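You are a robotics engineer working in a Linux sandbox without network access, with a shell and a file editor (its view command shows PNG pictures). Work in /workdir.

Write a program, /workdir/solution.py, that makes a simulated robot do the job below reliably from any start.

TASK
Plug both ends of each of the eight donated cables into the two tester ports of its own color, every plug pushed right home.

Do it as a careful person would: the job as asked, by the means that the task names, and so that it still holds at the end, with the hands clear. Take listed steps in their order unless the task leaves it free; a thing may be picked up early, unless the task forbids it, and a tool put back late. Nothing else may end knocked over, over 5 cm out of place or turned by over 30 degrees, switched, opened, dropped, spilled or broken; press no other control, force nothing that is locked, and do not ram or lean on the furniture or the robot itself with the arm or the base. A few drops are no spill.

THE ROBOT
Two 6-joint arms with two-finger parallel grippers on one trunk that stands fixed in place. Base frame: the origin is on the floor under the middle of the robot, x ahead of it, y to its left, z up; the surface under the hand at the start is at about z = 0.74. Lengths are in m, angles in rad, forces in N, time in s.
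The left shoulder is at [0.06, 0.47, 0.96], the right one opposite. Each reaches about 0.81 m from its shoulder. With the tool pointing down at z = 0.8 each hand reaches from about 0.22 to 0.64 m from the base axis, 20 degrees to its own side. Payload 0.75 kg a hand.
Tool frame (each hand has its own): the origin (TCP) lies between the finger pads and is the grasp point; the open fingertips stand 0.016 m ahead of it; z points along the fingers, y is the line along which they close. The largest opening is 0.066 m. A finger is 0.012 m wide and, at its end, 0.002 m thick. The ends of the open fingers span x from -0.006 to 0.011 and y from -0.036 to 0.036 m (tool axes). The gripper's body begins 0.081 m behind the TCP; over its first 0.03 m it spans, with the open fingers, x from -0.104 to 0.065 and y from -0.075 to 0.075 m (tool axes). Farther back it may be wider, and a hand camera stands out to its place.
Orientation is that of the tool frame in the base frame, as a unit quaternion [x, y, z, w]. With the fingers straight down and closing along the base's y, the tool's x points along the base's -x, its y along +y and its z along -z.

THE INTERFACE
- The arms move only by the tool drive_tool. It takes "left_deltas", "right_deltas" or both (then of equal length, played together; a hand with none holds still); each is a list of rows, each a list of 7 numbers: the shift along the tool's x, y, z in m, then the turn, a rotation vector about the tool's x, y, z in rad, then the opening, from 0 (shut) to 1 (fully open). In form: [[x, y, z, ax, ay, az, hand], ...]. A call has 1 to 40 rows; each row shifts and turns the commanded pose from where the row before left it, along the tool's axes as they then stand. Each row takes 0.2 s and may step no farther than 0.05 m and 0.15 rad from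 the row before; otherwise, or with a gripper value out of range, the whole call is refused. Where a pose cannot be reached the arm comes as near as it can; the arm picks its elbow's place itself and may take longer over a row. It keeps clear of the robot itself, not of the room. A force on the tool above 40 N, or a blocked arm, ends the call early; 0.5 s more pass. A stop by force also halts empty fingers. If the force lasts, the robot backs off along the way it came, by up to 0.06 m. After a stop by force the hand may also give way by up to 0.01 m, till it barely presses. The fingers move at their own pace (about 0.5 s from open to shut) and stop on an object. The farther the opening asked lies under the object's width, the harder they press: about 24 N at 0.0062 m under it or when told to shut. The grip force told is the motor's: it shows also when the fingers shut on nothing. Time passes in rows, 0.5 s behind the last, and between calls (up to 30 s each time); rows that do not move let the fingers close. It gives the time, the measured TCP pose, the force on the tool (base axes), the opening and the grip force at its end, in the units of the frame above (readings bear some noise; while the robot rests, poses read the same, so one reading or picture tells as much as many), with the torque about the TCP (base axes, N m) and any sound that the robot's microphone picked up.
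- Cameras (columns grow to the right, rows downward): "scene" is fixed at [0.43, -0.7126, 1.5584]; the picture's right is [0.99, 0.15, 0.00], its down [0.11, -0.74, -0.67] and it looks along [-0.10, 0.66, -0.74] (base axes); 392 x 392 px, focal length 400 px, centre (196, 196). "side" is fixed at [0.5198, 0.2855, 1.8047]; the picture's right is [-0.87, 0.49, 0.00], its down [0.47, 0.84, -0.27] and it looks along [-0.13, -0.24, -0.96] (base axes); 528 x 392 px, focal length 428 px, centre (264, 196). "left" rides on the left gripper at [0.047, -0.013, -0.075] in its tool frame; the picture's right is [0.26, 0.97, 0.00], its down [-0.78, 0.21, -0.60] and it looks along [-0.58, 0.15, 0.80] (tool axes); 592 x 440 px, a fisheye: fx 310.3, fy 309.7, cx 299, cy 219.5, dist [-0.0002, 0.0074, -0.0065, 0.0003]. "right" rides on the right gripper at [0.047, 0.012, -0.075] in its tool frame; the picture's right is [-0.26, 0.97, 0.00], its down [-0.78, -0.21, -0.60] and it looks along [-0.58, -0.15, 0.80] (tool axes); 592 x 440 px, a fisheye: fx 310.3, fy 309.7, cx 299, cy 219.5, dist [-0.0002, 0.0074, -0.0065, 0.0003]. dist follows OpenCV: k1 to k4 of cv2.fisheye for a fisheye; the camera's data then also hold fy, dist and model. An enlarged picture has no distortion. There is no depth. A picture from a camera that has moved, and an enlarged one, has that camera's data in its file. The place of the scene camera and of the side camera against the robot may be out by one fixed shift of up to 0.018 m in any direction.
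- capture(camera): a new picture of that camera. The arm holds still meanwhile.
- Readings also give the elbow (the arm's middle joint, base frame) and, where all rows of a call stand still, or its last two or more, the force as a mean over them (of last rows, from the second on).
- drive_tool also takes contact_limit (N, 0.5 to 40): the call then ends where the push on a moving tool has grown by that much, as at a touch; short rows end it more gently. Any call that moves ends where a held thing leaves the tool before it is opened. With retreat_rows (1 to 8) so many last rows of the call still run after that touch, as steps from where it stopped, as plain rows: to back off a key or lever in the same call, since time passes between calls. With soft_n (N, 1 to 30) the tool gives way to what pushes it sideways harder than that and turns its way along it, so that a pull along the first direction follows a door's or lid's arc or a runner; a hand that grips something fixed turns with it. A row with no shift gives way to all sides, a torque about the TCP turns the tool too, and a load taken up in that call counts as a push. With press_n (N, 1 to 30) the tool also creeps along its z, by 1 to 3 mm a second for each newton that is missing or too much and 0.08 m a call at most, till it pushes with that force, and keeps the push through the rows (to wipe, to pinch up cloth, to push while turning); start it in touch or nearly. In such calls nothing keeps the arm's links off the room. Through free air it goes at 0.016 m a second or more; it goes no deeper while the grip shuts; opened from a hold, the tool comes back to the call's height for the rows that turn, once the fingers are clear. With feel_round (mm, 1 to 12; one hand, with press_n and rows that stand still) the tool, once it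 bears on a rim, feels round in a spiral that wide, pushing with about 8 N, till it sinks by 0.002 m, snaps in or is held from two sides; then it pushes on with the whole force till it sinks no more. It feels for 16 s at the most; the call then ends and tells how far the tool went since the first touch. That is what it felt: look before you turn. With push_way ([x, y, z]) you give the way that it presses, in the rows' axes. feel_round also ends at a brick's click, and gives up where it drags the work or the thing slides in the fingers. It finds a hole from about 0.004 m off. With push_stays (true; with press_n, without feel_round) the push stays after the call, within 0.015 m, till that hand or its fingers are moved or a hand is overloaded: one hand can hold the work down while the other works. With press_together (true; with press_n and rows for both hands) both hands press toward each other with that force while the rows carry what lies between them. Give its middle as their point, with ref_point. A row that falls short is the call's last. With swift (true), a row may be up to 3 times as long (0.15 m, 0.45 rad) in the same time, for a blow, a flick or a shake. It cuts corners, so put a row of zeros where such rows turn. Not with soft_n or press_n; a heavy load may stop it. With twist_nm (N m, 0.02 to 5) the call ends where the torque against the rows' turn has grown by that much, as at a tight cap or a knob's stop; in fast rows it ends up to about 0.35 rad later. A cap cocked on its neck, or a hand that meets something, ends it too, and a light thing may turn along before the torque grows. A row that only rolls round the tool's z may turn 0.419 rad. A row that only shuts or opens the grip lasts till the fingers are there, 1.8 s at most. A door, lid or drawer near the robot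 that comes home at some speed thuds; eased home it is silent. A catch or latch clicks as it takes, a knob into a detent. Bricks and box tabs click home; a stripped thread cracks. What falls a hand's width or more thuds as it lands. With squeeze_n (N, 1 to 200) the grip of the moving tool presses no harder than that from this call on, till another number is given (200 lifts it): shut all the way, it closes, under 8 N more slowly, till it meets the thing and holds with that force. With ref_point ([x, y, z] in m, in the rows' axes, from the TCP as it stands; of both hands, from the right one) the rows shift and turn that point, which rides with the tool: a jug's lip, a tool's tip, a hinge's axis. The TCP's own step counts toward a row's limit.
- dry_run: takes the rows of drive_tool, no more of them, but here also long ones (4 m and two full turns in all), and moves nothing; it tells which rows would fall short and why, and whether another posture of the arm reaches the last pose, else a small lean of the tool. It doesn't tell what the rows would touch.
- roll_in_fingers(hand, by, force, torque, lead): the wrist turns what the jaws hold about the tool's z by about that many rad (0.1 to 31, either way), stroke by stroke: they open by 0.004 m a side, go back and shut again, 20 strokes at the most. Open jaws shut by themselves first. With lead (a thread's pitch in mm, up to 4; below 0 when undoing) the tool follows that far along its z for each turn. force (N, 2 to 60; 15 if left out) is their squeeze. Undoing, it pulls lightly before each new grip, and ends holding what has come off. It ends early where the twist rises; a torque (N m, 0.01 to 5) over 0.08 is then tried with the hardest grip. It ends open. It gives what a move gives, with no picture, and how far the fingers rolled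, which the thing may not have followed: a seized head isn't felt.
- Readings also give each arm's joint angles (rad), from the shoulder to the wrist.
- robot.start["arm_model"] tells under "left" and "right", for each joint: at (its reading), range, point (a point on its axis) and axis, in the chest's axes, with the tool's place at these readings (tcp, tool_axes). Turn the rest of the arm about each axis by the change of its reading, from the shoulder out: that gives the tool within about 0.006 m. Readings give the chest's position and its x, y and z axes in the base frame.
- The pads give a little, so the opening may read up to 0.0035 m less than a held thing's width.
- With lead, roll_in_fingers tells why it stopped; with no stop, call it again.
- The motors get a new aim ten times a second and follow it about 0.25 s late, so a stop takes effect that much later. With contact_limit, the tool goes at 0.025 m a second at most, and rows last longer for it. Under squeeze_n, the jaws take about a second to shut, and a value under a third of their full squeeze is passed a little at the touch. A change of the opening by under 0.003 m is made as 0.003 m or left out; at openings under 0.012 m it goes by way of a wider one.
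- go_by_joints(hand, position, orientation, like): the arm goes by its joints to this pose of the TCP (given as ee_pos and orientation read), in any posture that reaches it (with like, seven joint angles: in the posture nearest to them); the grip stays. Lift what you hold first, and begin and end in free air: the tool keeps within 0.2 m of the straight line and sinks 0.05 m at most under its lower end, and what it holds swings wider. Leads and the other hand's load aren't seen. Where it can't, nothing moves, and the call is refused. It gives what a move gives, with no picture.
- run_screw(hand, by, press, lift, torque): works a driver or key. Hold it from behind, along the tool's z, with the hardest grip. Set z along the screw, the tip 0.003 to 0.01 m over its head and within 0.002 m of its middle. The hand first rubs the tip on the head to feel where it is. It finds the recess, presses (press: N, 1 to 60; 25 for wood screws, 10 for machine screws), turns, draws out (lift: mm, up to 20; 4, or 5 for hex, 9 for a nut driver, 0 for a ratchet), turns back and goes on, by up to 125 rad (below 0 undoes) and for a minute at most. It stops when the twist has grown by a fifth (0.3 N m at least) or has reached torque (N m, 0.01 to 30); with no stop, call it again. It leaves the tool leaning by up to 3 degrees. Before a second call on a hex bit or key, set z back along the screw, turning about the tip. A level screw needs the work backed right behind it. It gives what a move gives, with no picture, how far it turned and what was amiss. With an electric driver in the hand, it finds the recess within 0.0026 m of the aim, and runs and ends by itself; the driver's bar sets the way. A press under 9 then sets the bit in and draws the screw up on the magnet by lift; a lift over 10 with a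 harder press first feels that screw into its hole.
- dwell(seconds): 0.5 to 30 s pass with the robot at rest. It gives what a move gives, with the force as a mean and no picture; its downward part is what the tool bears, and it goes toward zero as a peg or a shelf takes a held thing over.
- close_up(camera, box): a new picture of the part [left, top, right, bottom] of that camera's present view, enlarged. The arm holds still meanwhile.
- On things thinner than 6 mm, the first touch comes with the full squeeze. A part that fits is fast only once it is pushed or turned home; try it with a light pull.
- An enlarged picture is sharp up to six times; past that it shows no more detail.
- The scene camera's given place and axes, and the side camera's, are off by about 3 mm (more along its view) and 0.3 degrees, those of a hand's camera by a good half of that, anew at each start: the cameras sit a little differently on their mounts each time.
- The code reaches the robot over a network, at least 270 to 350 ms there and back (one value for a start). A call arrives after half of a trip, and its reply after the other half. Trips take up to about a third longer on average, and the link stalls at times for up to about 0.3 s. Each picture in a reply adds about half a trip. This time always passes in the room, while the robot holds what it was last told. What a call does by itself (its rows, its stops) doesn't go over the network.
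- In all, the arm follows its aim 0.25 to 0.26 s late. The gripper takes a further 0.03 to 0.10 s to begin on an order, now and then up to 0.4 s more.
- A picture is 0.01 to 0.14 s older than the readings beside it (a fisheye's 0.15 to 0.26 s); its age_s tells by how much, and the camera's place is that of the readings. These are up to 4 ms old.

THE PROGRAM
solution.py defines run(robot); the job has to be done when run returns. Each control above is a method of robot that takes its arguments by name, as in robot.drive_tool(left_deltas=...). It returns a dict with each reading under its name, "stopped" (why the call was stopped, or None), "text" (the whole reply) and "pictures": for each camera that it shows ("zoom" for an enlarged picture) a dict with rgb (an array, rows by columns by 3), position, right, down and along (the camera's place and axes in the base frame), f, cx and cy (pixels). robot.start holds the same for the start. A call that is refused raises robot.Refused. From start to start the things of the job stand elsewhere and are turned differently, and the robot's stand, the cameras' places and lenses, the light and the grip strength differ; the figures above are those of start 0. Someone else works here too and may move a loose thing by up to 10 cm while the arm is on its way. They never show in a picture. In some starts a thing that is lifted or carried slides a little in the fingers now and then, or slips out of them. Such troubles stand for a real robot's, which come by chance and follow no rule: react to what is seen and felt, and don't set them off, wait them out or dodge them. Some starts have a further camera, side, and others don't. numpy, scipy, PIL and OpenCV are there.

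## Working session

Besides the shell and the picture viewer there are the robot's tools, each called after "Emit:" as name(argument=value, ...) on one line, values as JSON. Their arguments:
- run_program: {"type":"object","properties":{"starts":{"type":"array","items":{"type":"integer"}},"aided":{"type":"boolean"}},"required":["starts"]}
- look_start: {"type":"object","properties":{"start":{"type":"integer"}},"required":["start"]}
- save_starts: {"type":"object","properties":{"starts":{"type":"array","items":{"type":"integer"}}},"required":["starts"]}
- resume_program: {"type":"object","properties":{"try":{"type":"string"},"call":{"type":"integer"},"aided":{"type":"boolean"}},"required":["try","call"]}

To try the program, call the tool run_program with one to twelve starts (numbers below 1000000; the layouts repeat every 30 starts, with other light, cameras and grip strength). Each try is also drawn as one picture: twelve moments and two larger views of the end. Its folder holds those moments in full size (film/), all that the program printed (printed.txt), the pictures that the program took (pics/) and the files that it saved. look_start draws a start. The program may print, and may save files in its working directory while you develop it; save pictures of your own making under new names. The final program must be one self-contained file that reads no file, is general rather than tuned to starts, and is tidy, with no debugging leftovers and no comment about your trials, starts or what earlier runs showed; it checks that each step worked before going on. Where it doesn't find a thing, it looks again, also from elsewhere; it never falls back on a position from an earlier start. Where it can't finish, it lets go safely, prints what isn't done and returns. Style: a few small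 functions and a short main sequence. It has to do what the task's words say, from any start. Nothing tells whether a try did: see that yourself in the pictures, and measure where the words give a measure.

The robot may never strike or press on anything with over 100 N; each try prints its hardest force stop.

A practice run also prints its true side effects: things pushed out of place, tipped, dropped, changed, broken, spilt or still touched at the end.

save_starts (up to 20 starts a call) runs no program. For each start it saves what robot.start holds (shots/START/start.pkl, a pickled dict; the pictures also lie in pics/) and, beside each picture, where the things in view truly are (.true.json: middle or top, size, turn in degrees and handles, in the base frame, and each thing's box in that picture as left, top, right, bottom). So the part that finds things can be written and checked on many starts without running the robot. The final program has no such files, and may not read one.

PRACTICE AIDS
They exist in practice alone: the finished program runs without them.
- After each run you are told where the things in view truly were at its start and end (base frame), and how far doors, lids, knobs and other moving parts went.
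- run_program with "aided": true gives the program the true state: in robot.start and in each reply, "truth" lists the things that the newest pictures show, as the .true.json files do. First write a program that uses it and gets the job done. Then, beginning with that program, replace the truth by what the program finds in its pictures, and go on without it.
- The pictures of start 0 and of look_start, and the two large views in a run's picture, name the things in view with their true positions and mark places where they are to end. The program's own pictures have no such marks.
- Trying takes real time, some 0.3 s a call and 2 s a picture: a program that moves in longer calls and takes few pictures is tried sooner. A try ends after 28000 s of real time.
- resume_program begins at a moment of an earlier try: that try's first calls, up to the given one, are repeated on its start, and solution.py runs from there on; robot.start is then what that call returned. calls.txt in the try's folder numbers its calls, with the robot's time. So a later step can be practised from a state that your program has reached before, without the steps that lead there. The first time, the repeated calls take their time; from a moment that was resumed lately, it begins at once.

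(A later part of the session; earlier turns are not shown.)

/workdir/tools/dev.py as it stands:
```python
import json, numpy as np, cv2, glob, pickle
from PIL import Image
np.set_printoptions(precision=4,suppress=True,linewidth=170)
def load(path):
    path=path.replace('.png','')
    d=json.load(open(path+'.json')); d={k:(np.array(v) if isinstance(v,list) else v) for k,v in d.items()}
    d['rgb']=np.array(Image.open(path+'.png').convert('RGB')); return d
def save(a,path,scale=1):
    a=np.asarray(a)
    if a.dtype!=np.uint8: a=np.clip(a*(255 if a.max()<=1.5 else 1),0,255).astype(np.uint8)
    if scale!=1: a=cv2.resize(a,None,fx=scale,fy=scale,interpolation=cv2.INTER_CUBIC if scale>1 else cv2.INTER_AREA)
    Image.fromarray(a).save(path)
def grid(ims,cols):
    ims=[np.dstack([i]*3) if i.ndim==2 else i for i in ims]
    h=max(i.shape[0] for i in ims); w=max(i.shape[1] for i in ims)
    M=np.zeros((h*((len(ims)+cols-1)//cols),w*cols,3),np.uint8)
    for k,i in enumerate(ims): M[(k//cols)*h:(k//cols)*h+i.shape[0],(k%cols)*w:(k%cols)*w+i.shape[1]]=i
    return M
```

```bash
cd /workdir; head -c 1300 runs/016_start2/printed.txt; python3 - <<'E'
import sys; sys.path[:0]=['/workdir','tools']
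from exp import *
from dev import *
log=pickle.load(open('runs/016_start2/log.pkl','rb'))
save(grid([l[1].rgb[::-1,::-1] for l in log],3),'v/z.png',1)
E
```

```text
plug blue network [-123.02  290.43    6.75    0.      0.      0.83]
gripped 0.0138 share 0.39 held [  4.46   0.54 -13.54   0.    -0.03  -0.01]
 inhand low True share 0.38 shift [ 0.17  0.28 -0.59  0.04 -0.59 -0.  ]
  push  -1.3@0/8 1.8@1/9 2.5@0/10 3.4@1/13 4.5@2/16 6.7@2/11 6.9@1/17 7.5@3/21 7.7@4/18 9.0@6/19 9.2@7/26 12.8@9/21
  end [12.8 -0.   0.5 -0.2 -0.3  0. ] [-19.   5.   8.] ['heard: snap']
plug red USB-A [-38.86 234.42   5.45  -0.    -0.    -3.56]
gripped 0.0 share 0.00 held [  2.39  22.08 -55.54  -0.    -0.     0.  ]
 inhand low True share 0.00 shift [0. 0. 0. 0. 0. 0.]
  push  -1.0@0/7 0.9@0/7 2.7@0/7 4.1@0/7 5.6@0/8 6.5@0/7 9.4@0/5 10.7@0/7 12.6@0/7 13.8@0/6 15.5@0/8 17.1@0/7 17.2@0/9 17.0@2/9 17.1@4/17 17.3@6/14 17.4@8/17 17.6@10/16 17.7@12/19 17.6@14/23 17.8@17/22 17.9@19/24 17.9@21/29 17.9@23/35 17.7@24/33
  end [17.7  0.4 -0.8 -0.  -0.   0.4] [-33.   2.   6.] 
plug white USB-C [ -79.57 -148.32    5.19    0.     -0.     12.4 ]
gripped 0.0128 share 0.37 held [  3.66   0.41 -14.91  -0.    -0.38   0.01]
 inhand low True share 0.34 shift [-0.27 -0.01  0.13 -0.01 -0.43  0.  ]
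  before [-2.7  1.3  0.1 -0.  -0.1  0. ] [-8. -6.  2.] 
  felt [ 3.3  0.3 -0.7 -0.8  1.9  1.3] [-3. -2.  2.] ['stopped in row 2 (right hand): it sank a']
['time_s: 228.6', "right joints allow a tur
```

View /workdir/v/z.png

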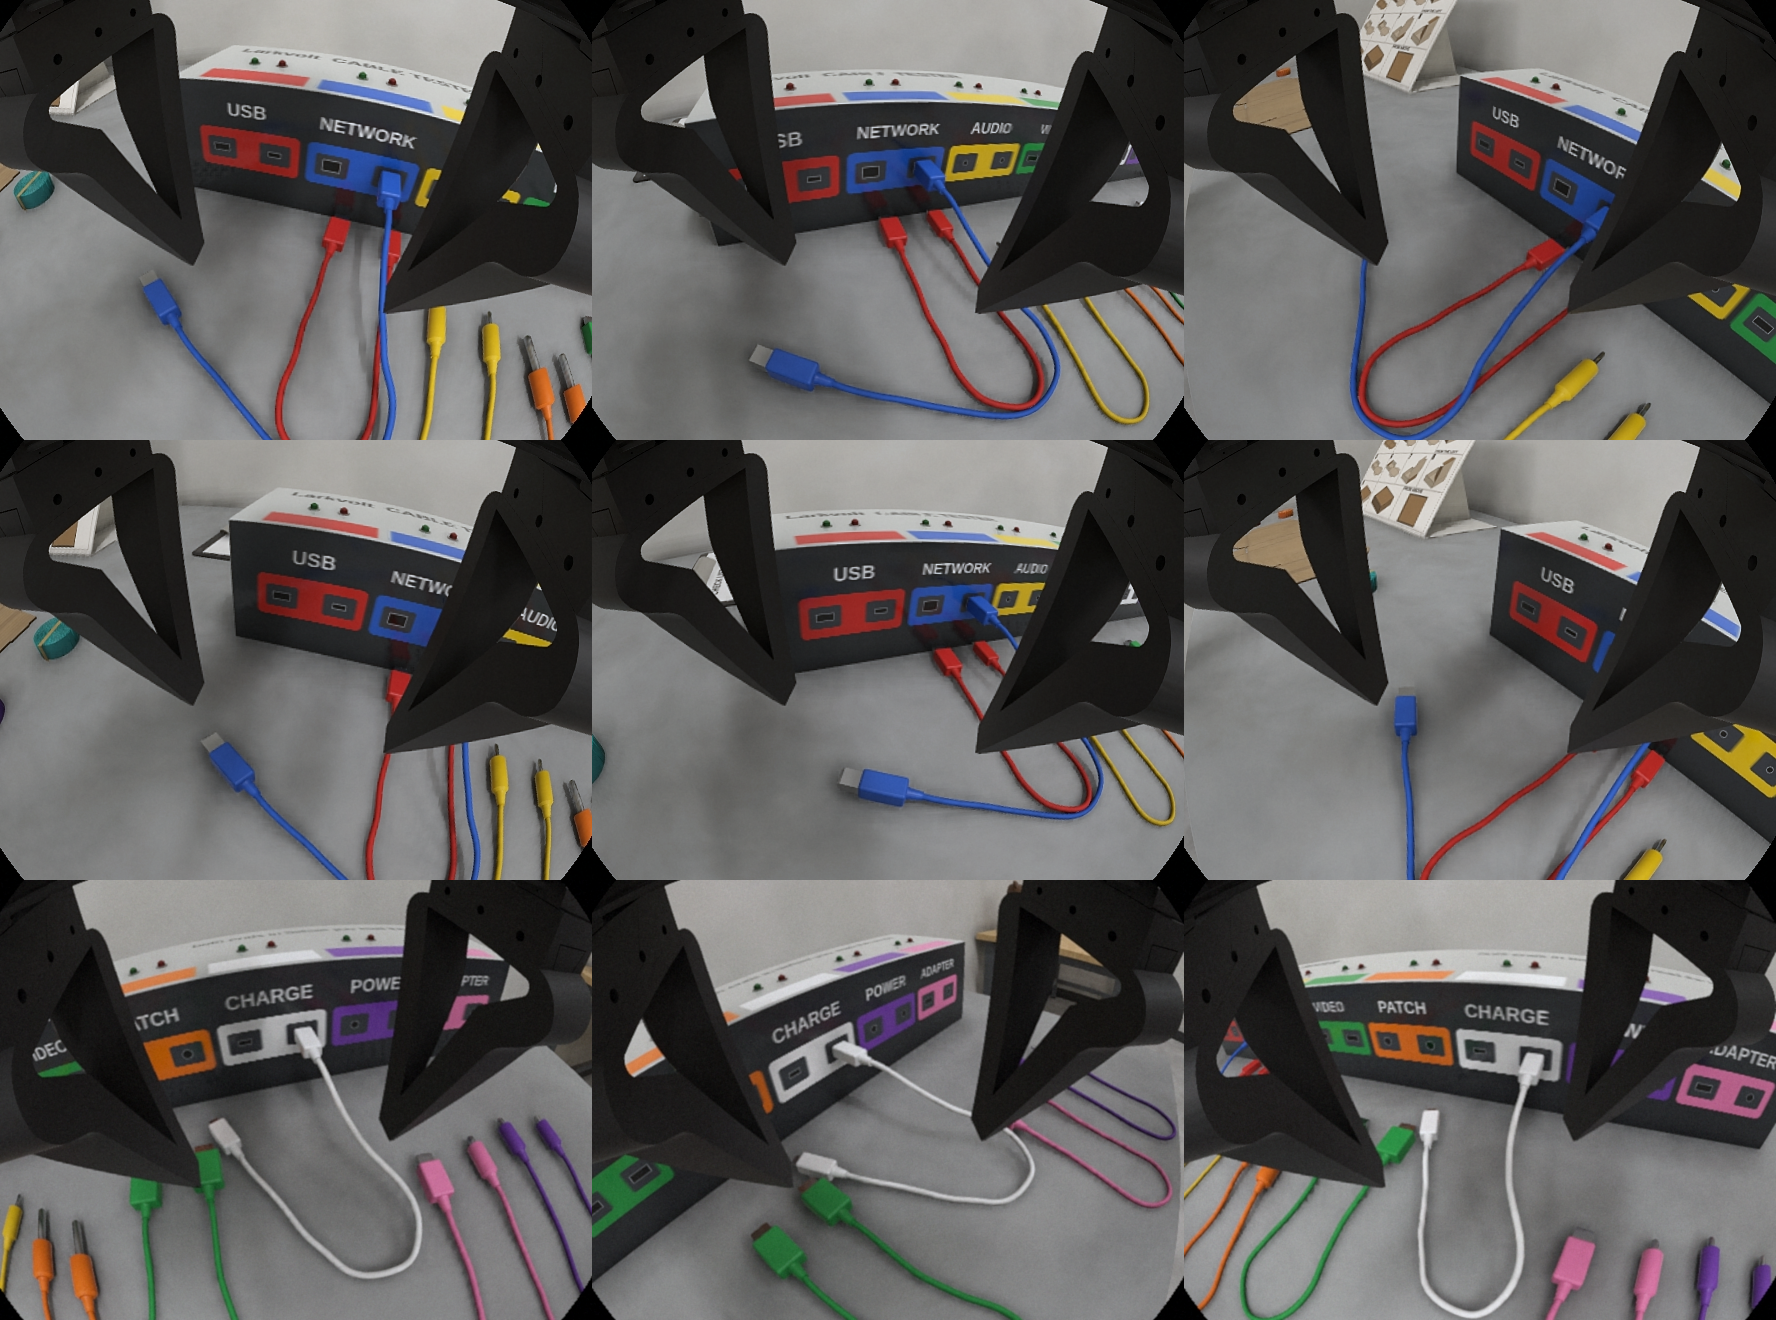

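```bash
cd /workdir; ls; ls src tools runs; wc -l src/* tools/*; cat src/a_base.py src/b_tester.py
```

```text
__pycache__
core.py
pics
runs
shots
solution.py
src
start0
tools
v
runs:
003_start0
004_start0
005_start0
006_start0
006_start1
007_start0
008_start0
009_start0
009_start7
010_start2
011_start2
012_start2
013_start2
014_start2
015_start2
016_start2

src:
a_base.py
b_tester.py
c_kin.py
c_plug.py
c_spot.py
d_hand.py

tools:
__pycache__
build.sh
cam0.py
dev.py
exp.py
fitkin.py
mont.py
plot.py
t_cal.py
t_dims.py
t_dims2.py
t_hand.py
t_layout.py
t_reach.py
t_spot.py
t_top.py
    155 src/a_base.py
    126 src/b_tester.py
     84 src/c_kin.py
    107 src/c_plug.py
     58 src/c_spot.py
    113 src/d_hand.py
      0 tools/__pycache__
      2 tools/build.sh
     28 tools/cam0.py
     18 tools/dev.py
    122 tools/exp.py
     39 tools/fitkin.py
     13 tools/mont.py
     15 tools/plot.py
     17 tools/t_cal.py
     38 tools/t_dims.py
     32 tools/t_dims2.py
     27 tools/t_hand.py
     24 tools/t_layout.py
     14 tools/t_reach.py
     25 tools/t_spot.py
     13 tools/t_top.py
   1070 total
"""Plug both ends of eight cables into the tester ports of their own colour.

All work is done in the tester's frame: origin on the table under the middle of the port face,
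x into the tester, y to the left, z up. Each hand camera finds its own pose from the printed face,
which corrects the arm's readings.
"""
from collections import namedtuple

import cv2
import numpy as np
from scipy import ndimage
from scipy.spatial.transform import Rotation

COLOURS = ("red", "blue", "yellow", "green", "orange", "white", "purple", "pink")
HUES = (1, 222, 46, 133, 21, None, 267, 333)
WHITE, DARK, GREY = 5, 8, 9

TABLE_Z = 0.74
FACE_HALF_LENGTH, FACE_BOTTOM, FACE_TOP = 0.378, 0.0012, 0.1088
PANEL_PITCH, PORT_OFFSET, PORT_Z = 0.09, 0.0225, 0.0515
PANEL_HALF, BEZEL_HALF = (0.0421, 0.01826), (0.0127, 0.0096)


# ---------------------------------------------------------------- geometry

def pose(position=(0, 0, 0), rotation=np.eye(3)):
    out = np.eye(4)
    out[:3, :3], out[:3, 3] = rotation, position
    return out


def turn(axis, angle):
    return Rotation.from_euler(axis, angle).as_matrix()


def twist(six):
    return pose(six[:3], Rotation.from_rotvec(six[3:6]).as_matrix())


def untwist(matrix):
    return np.r_[matrix[:3, 3], Rotation.from_matrix(matrix[:3, :3]).as_rotvec()]


def inverse(matrix):
    return pose(-matrix[:3, 3] @ matrix[:3, :3], matrix[:3, :3].T)


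def carry(matrix, points):
    return np.asarray(points) @ matrix[:3, :3].T + matrix[:3, 3]


def unit(vectors):
    return vectors / np.maximum(np.linalg.norm(vectors, axis=-1, keepdims=True), 1e-12)


def panel_y(colour):
    return (3.5 - colour) * PANEL_PITCH


def slopes(function, x):
    at = function(x)
    return at, np.transpose([(function(x + 1e-6 * e) - at) / 1e-6 for e in np.eye(len(x))])


def robust_fit(residuals, prior, scale, x, rounds=5):
    """Gauss-Newton from x with a Cauchy loss and a prior covariance about zero; gives the result and its covariance."""
    stiffness = np.linalg.inv(prior)
    for _ in range(rounds):
        r, jac = slopes(residuals, x)
        weight = 1 / (scale ** 2 + r ** 2)
        normal = jac.T @ (jac * weight[:, None]) + stiffness
        x = x - np.linalg.solve(normal, jac.T @ (weight * r) + stiffness @ x)
    return x, np.linalg.inv(normal)


def spread(*sigmas):
    return np.diag(np.hstack(sigmas) ** 2)


# ---------------------------------------------------------------- pictures

class View:
    """A colour-balanced picture with its lens and its pose."""

    def __init__(self, picture, gains=None):
        axes = np.array([picture["right"], picture["down"], picture["along"]], float).T
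        self.read = pose(picture["position"], Rotation.from_matrix(axes).as_matrix())
        self.pose = self.read
        self.focal = np.array([picture["f"], picture.get("fy", picture["f"])], float)
        self.centre = np.array([picture["cx"], picture["cy"]]) - 0.5
        self.dist = np.array(picture["dist"]) if picture.get("model") == "fisheye" else None
        raw = np.asarray(picture["rgb"], np.float32) / 255
        self.gains = grey_gains(raw) if gains is None else gains
        self.rgb = np.minimum(raw * self.gains, np.float32(self.gains.min()))
        self.size = np.array(raw.shape[1::-1])

    def bend(self, angle):
        return 1 + sum(k * angle ** (2 * i + 2) for i, k in enumerate(self.dist))

    def project(self, points, at=None):
        at = self.pose if at is None else at
        d = (np.asarray(points) - at[:3, 3]) @ at[:3, :3]
        if self.dist is None:
            return d[..., :2] / np.maximum(d[..., 2:], 1e-4) * self.focal + self.centre
        radius = np.maximum(np.hypot(d[..., 0], d[..., 1]), 1e-9)
        angle = np.minimum(np.arctan2(radius, d[..., 2]), 1.5)
        return d[..., :2] * (angle * self.bend(angle) / radius)[..., None] * self.focal + self.centre

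    def hit(self, pixels, height):
        """Where the rays through these pixels meet the level plane at this height."""
        flat = (np.asarray(pixels, float) - self.centre) / self.focal
        if self.dist is not None:
            radius = np.maximum(np.linalg.norm(flat, axis=-1, keepdims=True), 1e-9)
            flat = flat * np.tan(radius / self.bend(radius)) / radius
        rays = np.concatenate([flat, np.ones_like(flat[..., :1])], -1) @ self.pose[:3, :3].T
        return self.pose[:3, 3] + rays * (height - self.pose[2, 3]) / rays[..., 2:]

    def inside(self, pixels, margin=2):
        return np.all((pixels >= margin) & (pixels <= self.size - 1 - margin), axis=-1)

    def sample(self, pixels, image=None, how=cv2.INTER_LINEAR):
        pixels = np.asarray(pixels, np.float32)
        return cv2.remap(self.rgb if image is None else image, pixels[..., 0], pixels[..., 1], how)


def grey_gains(rgb):
    top, low = rgb.max(2), rgb.min(2)
    grey = rgb[(low > 0.7 * top) & (top > 0.3) & (top < 0.93)]
    if len(grey) < 500:
        return np.ones(3, np.float32)
    tint = np.median(grey / grey.mean(1, keepdims=True), axis=0)
    return (1 / tint).astype(np.float32)


def classify(rgb):
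    """Gives each pixel a cable colour, DARK or GREY. White is left to the caller: it depends on the surroundings."""
    hue, saturation, value = np.moveaxis(cv2.cvtColor(np.ascontiguousarray(rgb), cv2.COLOR_RGB2HSV), -1, 0)
    labels = np.where(value < 0.3, DARK, GREY).astype(np.uint8)
    vivid = saturation * value > 0.09
    for colour, (below, above, least) in {0: (12, 9, 0.45), 1: (20, 17, 0.35), 2: (11, 18, 0.42), 3: (25, 22, 0.3),
                                          4: (10, 12, 0.52), 6: (20, 22, 0.3), 7: (25, 14, 0.17)}.items():
        off = (hue - HUES[colour] + 180) % 360 - 180
        labels[vivid & (off > -below) & (off < above) & (saturation > least)] = colour
    return labels


def find_steps(signal, width):
    """Strength and sub-sample place of each falling step along the rows of signal."""
    kernel = np.r_[np.ones(width), 0, -np.ones(width)] / width
    drop = ndimage.correlate1d(signal, kernel, axis=1, mode="nearest")
    before, after = np.roll(drop, 1, 1), np.roll(drop, -1, 1)
    peak = (drop >= before) & (drop > after)
    peak[:, :width + 1] = peak[:, -width - 1:] = False
    shift = 0.5 * (before - after) / np.minimum(before + after - 2 * drop, -1e-6)
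    return np.where(peak, drop, 0), np.arange(signal.shape[1]) + np.clip(shift, -0.5, 0.5)


# ---------------------------------------------------------------- the tester

def face_edges():
    """Points on the face's printed edges, their bright-to-dark directions and the colour of the bright side."""
    rows = []

    def rectangle(y, half, sign, colour, corner):
        for side in (-1, 1):
            rows.extend((y + t, PORT_Z + side * half[1], 0, side * sign, colour)
                        for t in np.arange(corner - half[0], half[0] - corner + 1e-4, 0.0035))
            rows.extend((y + side * half[0], PORT_Z + t, side * sign, 0, colour)
                        for t in np.arange(corner - half[1], half[1] - corner + 1e-4, 0.0025))

    for colour in range(8):
        rectangle(panel_y(colour), PANEL_HALF, 1, colour, 0.0057)
        for side in (-1, 1):
            rectangle(panel_y(colour) + side * PORT_OFFSET, BEZEL_HALF, -1, colour, 0.0039)
    for y in np.arange(-0.37, 0.371, 0.005):
        rows += [(y, FACE_BOTTOM, 0, 1, GREY), (y, FACE_TOP, 0, -1, GREY)]
    rows = np.array(rows)
    flat = np.zeros((len(rows), 1))
    colours = np.where(rows[:, 4] == WHITE, GREY, rows[:, 4]).astype(int)
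    return np.hstack([flat, rows[:, :2]]), np.hstack([flat, rows[:, 2:4]]), colours


FACE_POINTS, FACE_NORMALS, FACE_COLOURS = face_edges()


def match_face(view, reach):
    """Looks up to reach pixels either side of each model edge for the real one."""
    pixels = view.project(FACE_POINTS)
    along = view.project(FACE_POINTS + 1e-4 * np.cross(FACE_NORMALS, (1, 0, 0))) - pixels
    across = view.project(FACE_POINTS + 1e-4 * FACE_NORMALS) - pixels
    normals = unit(along[:, ::-1] * (1, -1))
    scale = np.sum(normals * across, axis=1) * 10
    normals *= np.sign(scale)[:, None]
    index = np.flatnonzero(view.inside(pixels, 4) & (abs(scale) > 0.3))
    if not len(index):
        return index, np.zeros((0, 2)), np.zeros((0, 2))
    offsets = np.arange(-reach - 4, reach + 4.1, 0.5)
    profile = view.sample(pixels[index, None] + normals[index, None] * offsets[:, None])
    value = profile.max(2)
    strength, place = find_steps(value, 3)
    bright, dark = np.roll(value, 5, 1), np.roll(value, -5, 1)
    labels = np.roll(classify(profile), 5, 1)
    strength *= (labels == FACE_COLOURS[index, None]) & (bright > 1.4 * dark) & (dark > 0.02)
    strength *= abs(offsets) <= reach
    best = np.argmax(np.minimum(strength, 0.1) * (1 - 0.3 * abs(offsets) / reach) + 0.02 * strength, axis=1)
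    rows = np.arange(len(index))
    found = strength[rows, best] > 0.03
    index, shift = index[found], offsets[0] + 0.5 * place[rows, best][found]
    return index, pixels[index] + normals[index] * shift[:, None], normals[index]


def snap_face(view, reach):
    """Turns the view by up to reach pixels so that the panels' colours lie inside their model edges."""
    panel = abs(FACE_POINTS[:, 2] - PORT_Z) < 0.03
    bright = view.project((FACE_POINTS - 0.0025 * FACE_NORMALS)[panel])
    dark = view.project((FACE_POINTS + 0.0025 * FACE_NORMALS)[panel])
    seen = view.inside(bright, -reach) & (np.linalg.norm(bright - dark, axis=1) > 1.5)
    labels = np.pad(classify(view.rgb), 3 * reach + 200, constant_values=DARK)
    shifts = np.stack(np.meshgrid(*[np.arange(-reach, reach + 1, 2)] * 2), -1).reshape(-1, 2)

    def shows(pixels):
        at = np.clip(np.rint(pixels[seen]), -2 * reach - 190, view.size + 2 * reach + 190).astype(int)
        at = at[None] + shifts[:, None] + 3 * reach + 200
        return labels[at[..., 1], at[..., 0]] == FACE_COLOURS[panel][seen]

    score = (shows(bright) & ~shows(dark)) @ np.where(FACE_COLOURS[panel][seen] == GREY, 0.4, 1)
    du, dv = shifts[np.argmax(score * (1 - 0.2 * np.linalg.norm(shifts, axis=1) / reach))] / view.focal
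    view.pose = view.pose @ twist([0, 0, 0, dv, -du, 0])


def track_face(view, expected, prior, reaches):
    """Fits the view's pose to the face, as a step from the expected pose.

    Gives the step, its covariance, and how many coloured edge points agree with it.
    """
    step, doubt, agree = untwist(inverse(expected) @ view.pose), prior, 0
    for reach in reaches:
        index, pixels, normals = match_face(view, reach)
        if len(index) < 12:
            return step, prior, 0

        def residuals(x):
            return np.sum((view.project(FACE_POINTS[index], expected @ twist(x)) - pixels) * normals, axis=1)

        step, doubt = robust_fit(residuals, prior, max(0.25 * reach, 0.7), step)
        view.pose = expected @ twist(step)
        agree = np.sum((abs(residuals(step)) < 0.8) & (FACE_COLOURS[index] != GREY))
    return step, doubt, agree


def search_tester(view):
    """Candidate poses of the tester in the base frame, best first, from the colours of its panels and top strips."""
    points, colours = [], []
    for colour in (c for c in range(8) if c != WHITE):
        y = panel_y(colour)
        points += [(0, y + dy, PORT_Z + dz) for dy, dz in ((0, 0), (-0.03, 0.014), (0.03, -0.014))]
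        points += [(0.016, y + dy, FACE_TOP) for dy in (-0.03, 0, 0.03)]
        colours += [colour] * 6
    labels = classify(view.rgb)
    maps = np.array([cv2.GaussianBlur((labels == c).astype(np.float32), (0, 0), 2.5) for c in range(8)])
    maps = np.minimum(maps, 0.5)
    shifts = np.stack(np.meshgrid(np.arange(0.36, 0.76, 0.007), np.arange(-0.3, 0.3, 0.01),
                                  TABLE_Z + np.array([-0.02, 0, 0.02])), -1).reshape(-1, 3)
    found = []
    for yaw in np.radians(np.arange(-24, 25, 3)):
        pixels = view.project((np.array(points) @ turn("z", yaw).T)[None] + shifts[:, None])
        column, row = np.moveaxis(np.clip(np.rint(pixels), 0, view.size - 1).astype(int), -1, 0)
        score = (maps[colours, row, column] * view.inside(pixels)).sum(1)
        found.append((score.max(), pose(shifts[score.argmax()], turn("z", yaw))))
    return [where for _, where in sorted(found, key=lambda item: -item[0])[:4]]


def locate_tester(view):
    """Sets the view's pose with no prior knowledge; gives the number of edge points that agree."""
    results = []
    for where in search_tester(view):
        view.pose = inverse(where) @ view.read
        agree = track_face(view, view.pose, spread([0.02] * 3, [0.05] * 3), (8, 6, 4, 3, 2, 2))[2]
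        results.append((agree, view.pose))
    agree, view.pose = max(results, key=lambda item: item[0])
    return agreewc: tools/__pycache__: Is a directory
```

```bash
cd /workdir; cat src/c_kin.py src/c_plug.py src/c_spot.py
```

```text
# ---------------------------------------------------------------- kinematics

class Chain:
    """The six moving joints of an arm, in the base frame."""

    def __init__(self, start, side):
        model = start["arm_model"][side]
        self.used = [i for i, axis in enumerate(model["axis"]) if np.any(axis)]
        chest = pose(start["chest position"], np.array(start["chest axes"]).T)
        self.home, self.limits = np.array(model["at"])[self.used], np.array(model["range"])[self.used]
        self.axes = unit(np.array(model["axis"])[self.used] @ chest[:3, :3].T)
        self.points = carry(chest, np.array(model["point"])[self.used])
        self.tool = chest @ pose(model["tcp"], Rotation.from_matrix(np.array(model["tool_axes"]).T).as_matrix())

    def forward(self, angles):
        """The tool's pose and its Jacobian (shift, then turn, in base axes)."""
        moved, axes, points = np.eye(4), [], []
        turns = Rotation.from_rotvec(self.axes * (angles - self.home)[:, None]).as_matrix()
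        for axis, point, rotation in zip(self.axes, self.points, turns):
            axes.append(moved[:3, :3] @ axis)
            points.append(carry(moved, point))
            moved = moved @ pose(point - rotation @ point, rotation)
        tool = moved @ self.tool
        return tool, np.vstack([np.cross(axes, tool[:3, 3] - points).T, np.transpose(axes)])

    def solve(self, target, angles):
        """Joint angles near the given ones for a tool pose, and how far they miss it."""
        for _ in range(25):
            tool, jac = self.forward(angles)
            error = np.r_[target[:3, 3] - tool[:3, 3], Rotation.from_matrix(target[:3, :3] @ tool[:3, :3].T).as_rotvec()]
            miss = np.linalg.norm(error * (1, 1, 1, 0.2, 0.2, 0.2))
            if miss < 2e-6:
                break
            step = np.linalg.solve(jac.T @ jac + 1e-5 * np.eye(6), jac.T @ error)
            angles = np.clip(angles + step * min(1, 0.4 / max(abs(step).max(), 1e-9)), *self.limits.T)
        return angles, miss


class Calibration:
    """Learns, from every picture of the tester, how an arm's readings are off.

    The errors are the base's place in the tester's frame, an offset of each joint and the camera's seat.
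    """

    def __init__(self, chain, view):
        self.chain, self.base = chain, view.pose @ inverse(view.read)
        self.errors = np.zeros(18)
        self.doubt = spread([0.04] * 3, [0.1] * 3, [0.015, 0.015, 0.015, 0.06, 0.04, 0.04], [0.0017] * 3, [0.003] * 3)

    def tool(self, angles, errors=None):
        """Where the tool truly stands, in the tester's frame, at these joint readings."""
        errors = self.errors if errors is None else errors
        return self.base @ twist(errors[:6]) @ self.chain.forward(angles + errors[6:12])[0]

    def angles(self, tool, near):
        """The joint readings that put the tool there, and how far they miss it."""
        angles, miss = self.chain.solve(inverse(self.base @ twist(self.errors[:6])) @ tool, near + self.errors[6:12])
        return angles - self.errors[6:12], miss

    def camera(self, view, angles, errors=None):
        errors = self.errors if errors is None else errors
        return self.tool(angles, errors) @ twist(errors[12:]) @ inverse(self.chain.forward(angles)[0]) @ view.read

    def learn(self, view, angles):
        """Sets the view's pose, from the tester's face if it shows; tells whether it did."""
        self.doubt[6:12, 6:12] += spread([0.0002] * 6)
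        view.pose = expected = self.camera(view, angles)
        _, jac = slopes(lambda x: untwist(inverse(expected) @ self.camera(view, angles, x)), self.errors)
        prior = jac @ self.doubt @ jac.T + spread([0.0004] * 3, [0.0015] * 3)
        for search in (np.trace(prior[:3, :3]) > 0.003 ** 2, True):
            view.pose = expected
            if search:
                snap_face(view, 50)
            step, doubt, agree = track_face(view, expected, prior, (10, 6, 4, 3, 2, 2) if search else (5, 3, 2))
            self.last = (agree, step, step @ np.linalg.solve(prior, step))
            if agree >= 25 and step @ np.linalg.solve(prior, step) < 60:
                gain = self.doubt @ jac.T @ np.linalg.inv(prior)
                self.errors = self.errors + gain @ step
                self.doubt = self.doubt - gain @ (prior - doubt) @ gain.T
                return True
        view.pose = expected
        return False


# ---------------------------------------------------------------- plugs

Kind = namedtuple("Kind", "name round width height tip")
USB_A = Kind("USB-A", False, 0.017, 0.0109, 0.009)
USB_C = Kind("USB-C", False, 0.014, 0.0102, 0.006)
NETWORK = Kind("network", False, 0.015, 0.0138, 0.013)
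VIDEO = Kind("video", False, 0.021, 0.0118, 0.009)
SMALL_JACK = Kind("small jack", True, 0.0122, 0.0122, 0.014)
LARGE_JACK = Kind("large jack", True, 0.0147, 0.0147, 0.030)
BARREL = Kind("barrel", True, 0.0128, 0.0128, 0.010)
PORT_KINDS = ((USB_A, USB_C), (NETWORK,) * 2, (SMALL_JACK,) * 2, (VIDEO,) * 2,
              (LARGE_JACK,) * 2, (USB_C,) * 2, (BARREL,) * 2, (USB_A, BARREL))
HALF_BODY, SLEEVE_LENGTH, CORNER = 0.014, 0.012, 0.0019


def ring(x, radius, count=32):
    angles = np.arange(count) * 2 * np.pi / count
    return np.c_[np.full(count, x), radius * np.cos(angles), radius * np.sin(angles)]


def body_points(kind):
    """Points whose hull is the plug's body; the origin is its middle, x points to the tip."""
    core = np.array([HALF_BODY, kind.width / 2, kind.height / 2]) - CORNER
    if kind.round:
        front = [ring(core[0] + CORNER * np.sin(a), core[1] + CORNER * np.cos(a)) for a in np.linspace(0, np.pi / 2, 4)]
        return np.vstack(front + [ring(-0.0123, kind.width / 2), ring(-HALF_BODY, core[1])])
    eighth = unit(np.array([(i, j, 4 - i - j) for i in range(5) for j in range(5 - i)], float))
    signs = np.array([(i, j, k) for i in (-1, 1) for j in (-1, 1) for k in (-1, 1)])
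    return ((core + CORNER * eighth)[None] * signs[:, None]).reshape(-1, 3)


SLEEVE = np.vstack([ring(-HALF_BODY, 0.0044, 12), ring(-HALF_BODY - SLEEVE_LENGTH, 0.0028, 12)])


def outline(view, kind, where, count=120):
    """Evenly spaced points of the body's silhouette: in the plug's frame, in the picture, and their outward normals."""
    points = body_points(kind)
    pixels = view.project(carry(where, points))
    hull = cv2.convexHull(pixels.astype(np.float32), returnPoints=False)[:, 0]
    hull = np.r_[hull, hull[0]]
    sides = np.diff(pixels[hull], axis=0)
    run = np.r_[0, np.cumsum(np.linalg.norm(sides, axis=1))]
    at = (np.arange(count) + 0.5) * run[-1] / count
    points = np.transpose([np.interp(at, run, axis) for axis in points[hull].T])
    normals = unit(sides[np.searchsorted(run, at) - 1][:, ::-1] * (1, -1))
    pixels = view.project(carry(where, points))
    normals *= np.sign(np.sum(normals * (pixels - pixels.mean(0)), axis=1))[:, None]
    sleeve = cv2.convexHull(view.project(carry(where, SLEEVE)).astype(np.float32))
    free = np.array([cv2.pointPolygonTest(sleeve, (float(u), float(v)), True) < -0.008 * run[-1] for u, v in pixels])
    keep = free & view.inside(pixels, 3)
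    return points[keep], pixels[keep], normals[keep]


def colour_signal(rgb, colour):
    """How strongly each pixel shows the given cable colour."""
    if colour == WHITE:
        return 2 * rgb.min(-1) - rgb.max(-1)
    pure = cv2.cvtColor(np.float32([[[HUES[colour], 1, 1]]]), cv2.COLOR_HSV2RGB)[0, 0]
    axis = unit(pure - pure.mean())
    chroma = rgb - rgb.mean(-1, keepdims=True)
    along = chroma @ axis
    return along - 2 * np.maximum(abs(chroma @ np.cross(axis, unit(np.ones(3)))) - 0.15 * along, 0)


def match_outline(view, colour, kind, where, reach, held=False):
    """Finds the body's real edge within reach (m) of each silhouette point."""
    points, pixels, normals = outline(view, kind, where)
    if held:
        across = unit(view.project(carry(where, points + (0, 1e-4, 0))) - pixels)
        clear = (abs(np.sum(across * normals, axis=1)) < 0.5) | (points[:, 0] < -0.009)
        points, pixels, normals = points[clear], pixels[clear], normals[clear]
    if not len(points):
        return points, pixels, normals
    per_metre = view.focal[0] / np.linalg.norm(where[:3, 3] - view.pose[:3, 3])
    pace = max(0.5, per_metre * reach / 25)
    reach, width = max(reach * per_metre, 2), int(np.clip(2.5 / pace, 2, 4))
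    offsets = np.arange(-reach - (width + 2) * pace, reach + (width + 2.5) * pace, pace)
    signal = colour_signal(view.sample(pixels[:, None] + normals[:, None] * offsets[:, None]), colour)
    strength, place = find_steps(ndimage.gaussian_filter1d(signal, 0.7 / pace, axis=1), width)
    level = np.percentile(signal[:, 0], 70)
    if colour == WHITE:
        strength *= np.roll(signal, width, 1) > 0.6 * level
    else:
        strength *= np.roll(signal, -2 * width, 1) < 0.6 * np.roll(signal, 2 * width, 1)
    best, rows = np.argmax(strength * (1 - 0.4 * abs(offsets) / reach), axis=1), np.arange(len(points))
    found = strength[rows, best] > max(0.025, (0.05 if colour == WHITE else 0.15) * level)
    shift = offsets[0] + pace * place[rows, best]
    return points[found], (pixels + normals * shift[:, None])[found], normals[found]


def fit_plug(view, colour, kind, where, slack, reaches, held=False):
    """Moves a plug's pose, within slack (its own axes), onto its silhouette; gives the pose and the share that agrees."""
    step, share = np.zeros(6), 0.0
    per_metre = view.focal[0] / np.linalg.norm(where[:3, 3] - view.pose[:3, 3])
    for reach in reaches:
        points, pixels, normals = match_outline(view, colour, kind, where @ twist(step), reach, held)
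        if len(points) < 12:
            return where, 0.0

        def residuals(x):
            return np.sum((view.project(carry(where @ twist(x), points)) - pixels) * normals, axis=1)

        step, _ = robust_fit(residuals, spread(slack), max(0.2 * reach * per_metre, 0.7), step)
        share = np.sum(abs(residuals(step)) < max(0.0003 * per_metre, 0.8)) / 120
    return where @ twist(step), share


# ---------------------------------------------------------------- the table from above

class TableMap:
    """What a view shows on the table, as colour labels on a millimetre grid; rows run along x, columns along y."""

    ORIGIN, SHAPE = np.array([-0.42, -0.56]), (460, 1120)

    def __init__(self, view):
        x, y = np.indices(self.SHAPE) * 0.001 + self.ORIGIN[:, None, None]
        pixels = view.project(np.dstack([x, y, np.full(self.SHAPE, 0.006)]))
        rgb = view.sample(pixels)
        self.labels = classify(rgb)
        self.seen = view.inside(pixels) & ((x < -0.006) | (abs(y) > FACE_HALF_LENGTH + 0.01))
        light = cv2.GaussianBlur(rgb.min(2), (0, 0), 0.8)
        around = cv2.morphologyEx(light, cv2.MORPH_OPEN, np.ones((35, 35)))
        table = cv2.medianBlur((255 * light.clip(0, 1)).astype(np.uint8), 61) / 255
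        self.labels[(self.labels == GREY) & (light > 1.13 * np.maximum(around, table) + 0.02)] = WHITE
        self.labels[~self.seen] = DARK

    def cells(self, points):
        return np.clip(np.rint((points[..., :2] - self.ORIGIN) * 1000), 0, np.array(self.SHAPE) - 1).astype(int)

    def read(self, grid, points):
        return grid[tuple(np.moveaxis(self.cells(points), -1, 0))]


def patch(x_range, y_range, mirror=False):
    points = np.mgrid[x_range[0]:x_range[1] + 0.1:2, y_range[0]:y_range[1] + 0.1:2].reshape(2, -1).T / 1000
    return np.vstack([points, points * (1, -1)]) if mirror else points


def spot_plugs(table, colour):
    """Rough poses of this colour's plugs, each with its score, best first."""
    mine = (table.labels == colour).astype(np.float32)
    bulk = cv2.GaussianBlur(mine, (0, 0), 4)
    evidence = cv2.GaussianBlur(mine + 0.4 * ((table.labels != colour) & (table.labels != GREY)), (0, 0), 0.8)
    half = 500 * max(kind.width for kind in PORT_KINDS[colour])
    core = 500 * min(kind.width for kind in PORT_KINDS[colour]) // 1 - 1
    parts = ((patch((-11, 11), (-core, core)), 1), (patch((-11, 11), (half + 2, half + 4), True), -0.5),
             (patch((-24, -16), (-1, 1)), 0.3), (patch((-26, -19), (6, 8), True), -0.3),
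             (patch((16, 20), (-4, 4)), -0.4))
    points = np.vstack([part for part, _ in parts])
    weights = np.hstack([np.full(len(part), weight / len(part)) for part, weight in parts])
    yaws, shifts = np.radians(np.arange(-180, 180, 7.5)), np.mgrid[-9:10:1.5, -9:10:1.5].reshape(2, -1).T / 1000
    turned = np.array([points @ turn("z", yaw)[:2, :2].T for yaw in yaws])
    peaks = np.argwhere((bulk > 0.5) & (bulk == cv2.dilate(bulk, np.ones((11, 11)))))
    found = []
    for peak in peaks[np.argsort(-bulk[tuple(peaks.T)])][:12] * 0.001 + table.ORIGIN:
        score = table.read(evidence, peak + shifts[:, None, None] + turned) @ weights
        shift, yaw = np.unravel_index(score.argmax(), score.shape)
        found.append((score.max(), pose([*(peak + shifts[shift]), 0.006], turn("z", yaws[yaw]))))
    kept = []
    for score, where in sorted(found, key=lambda item: -item[0]):
        if score > 0.55 and all(np.linalg.norm(where[:2, 3] - other[:2, 3]) > 0.012 for _, other in kept):
            kept.append((score, where))
    return kept
```

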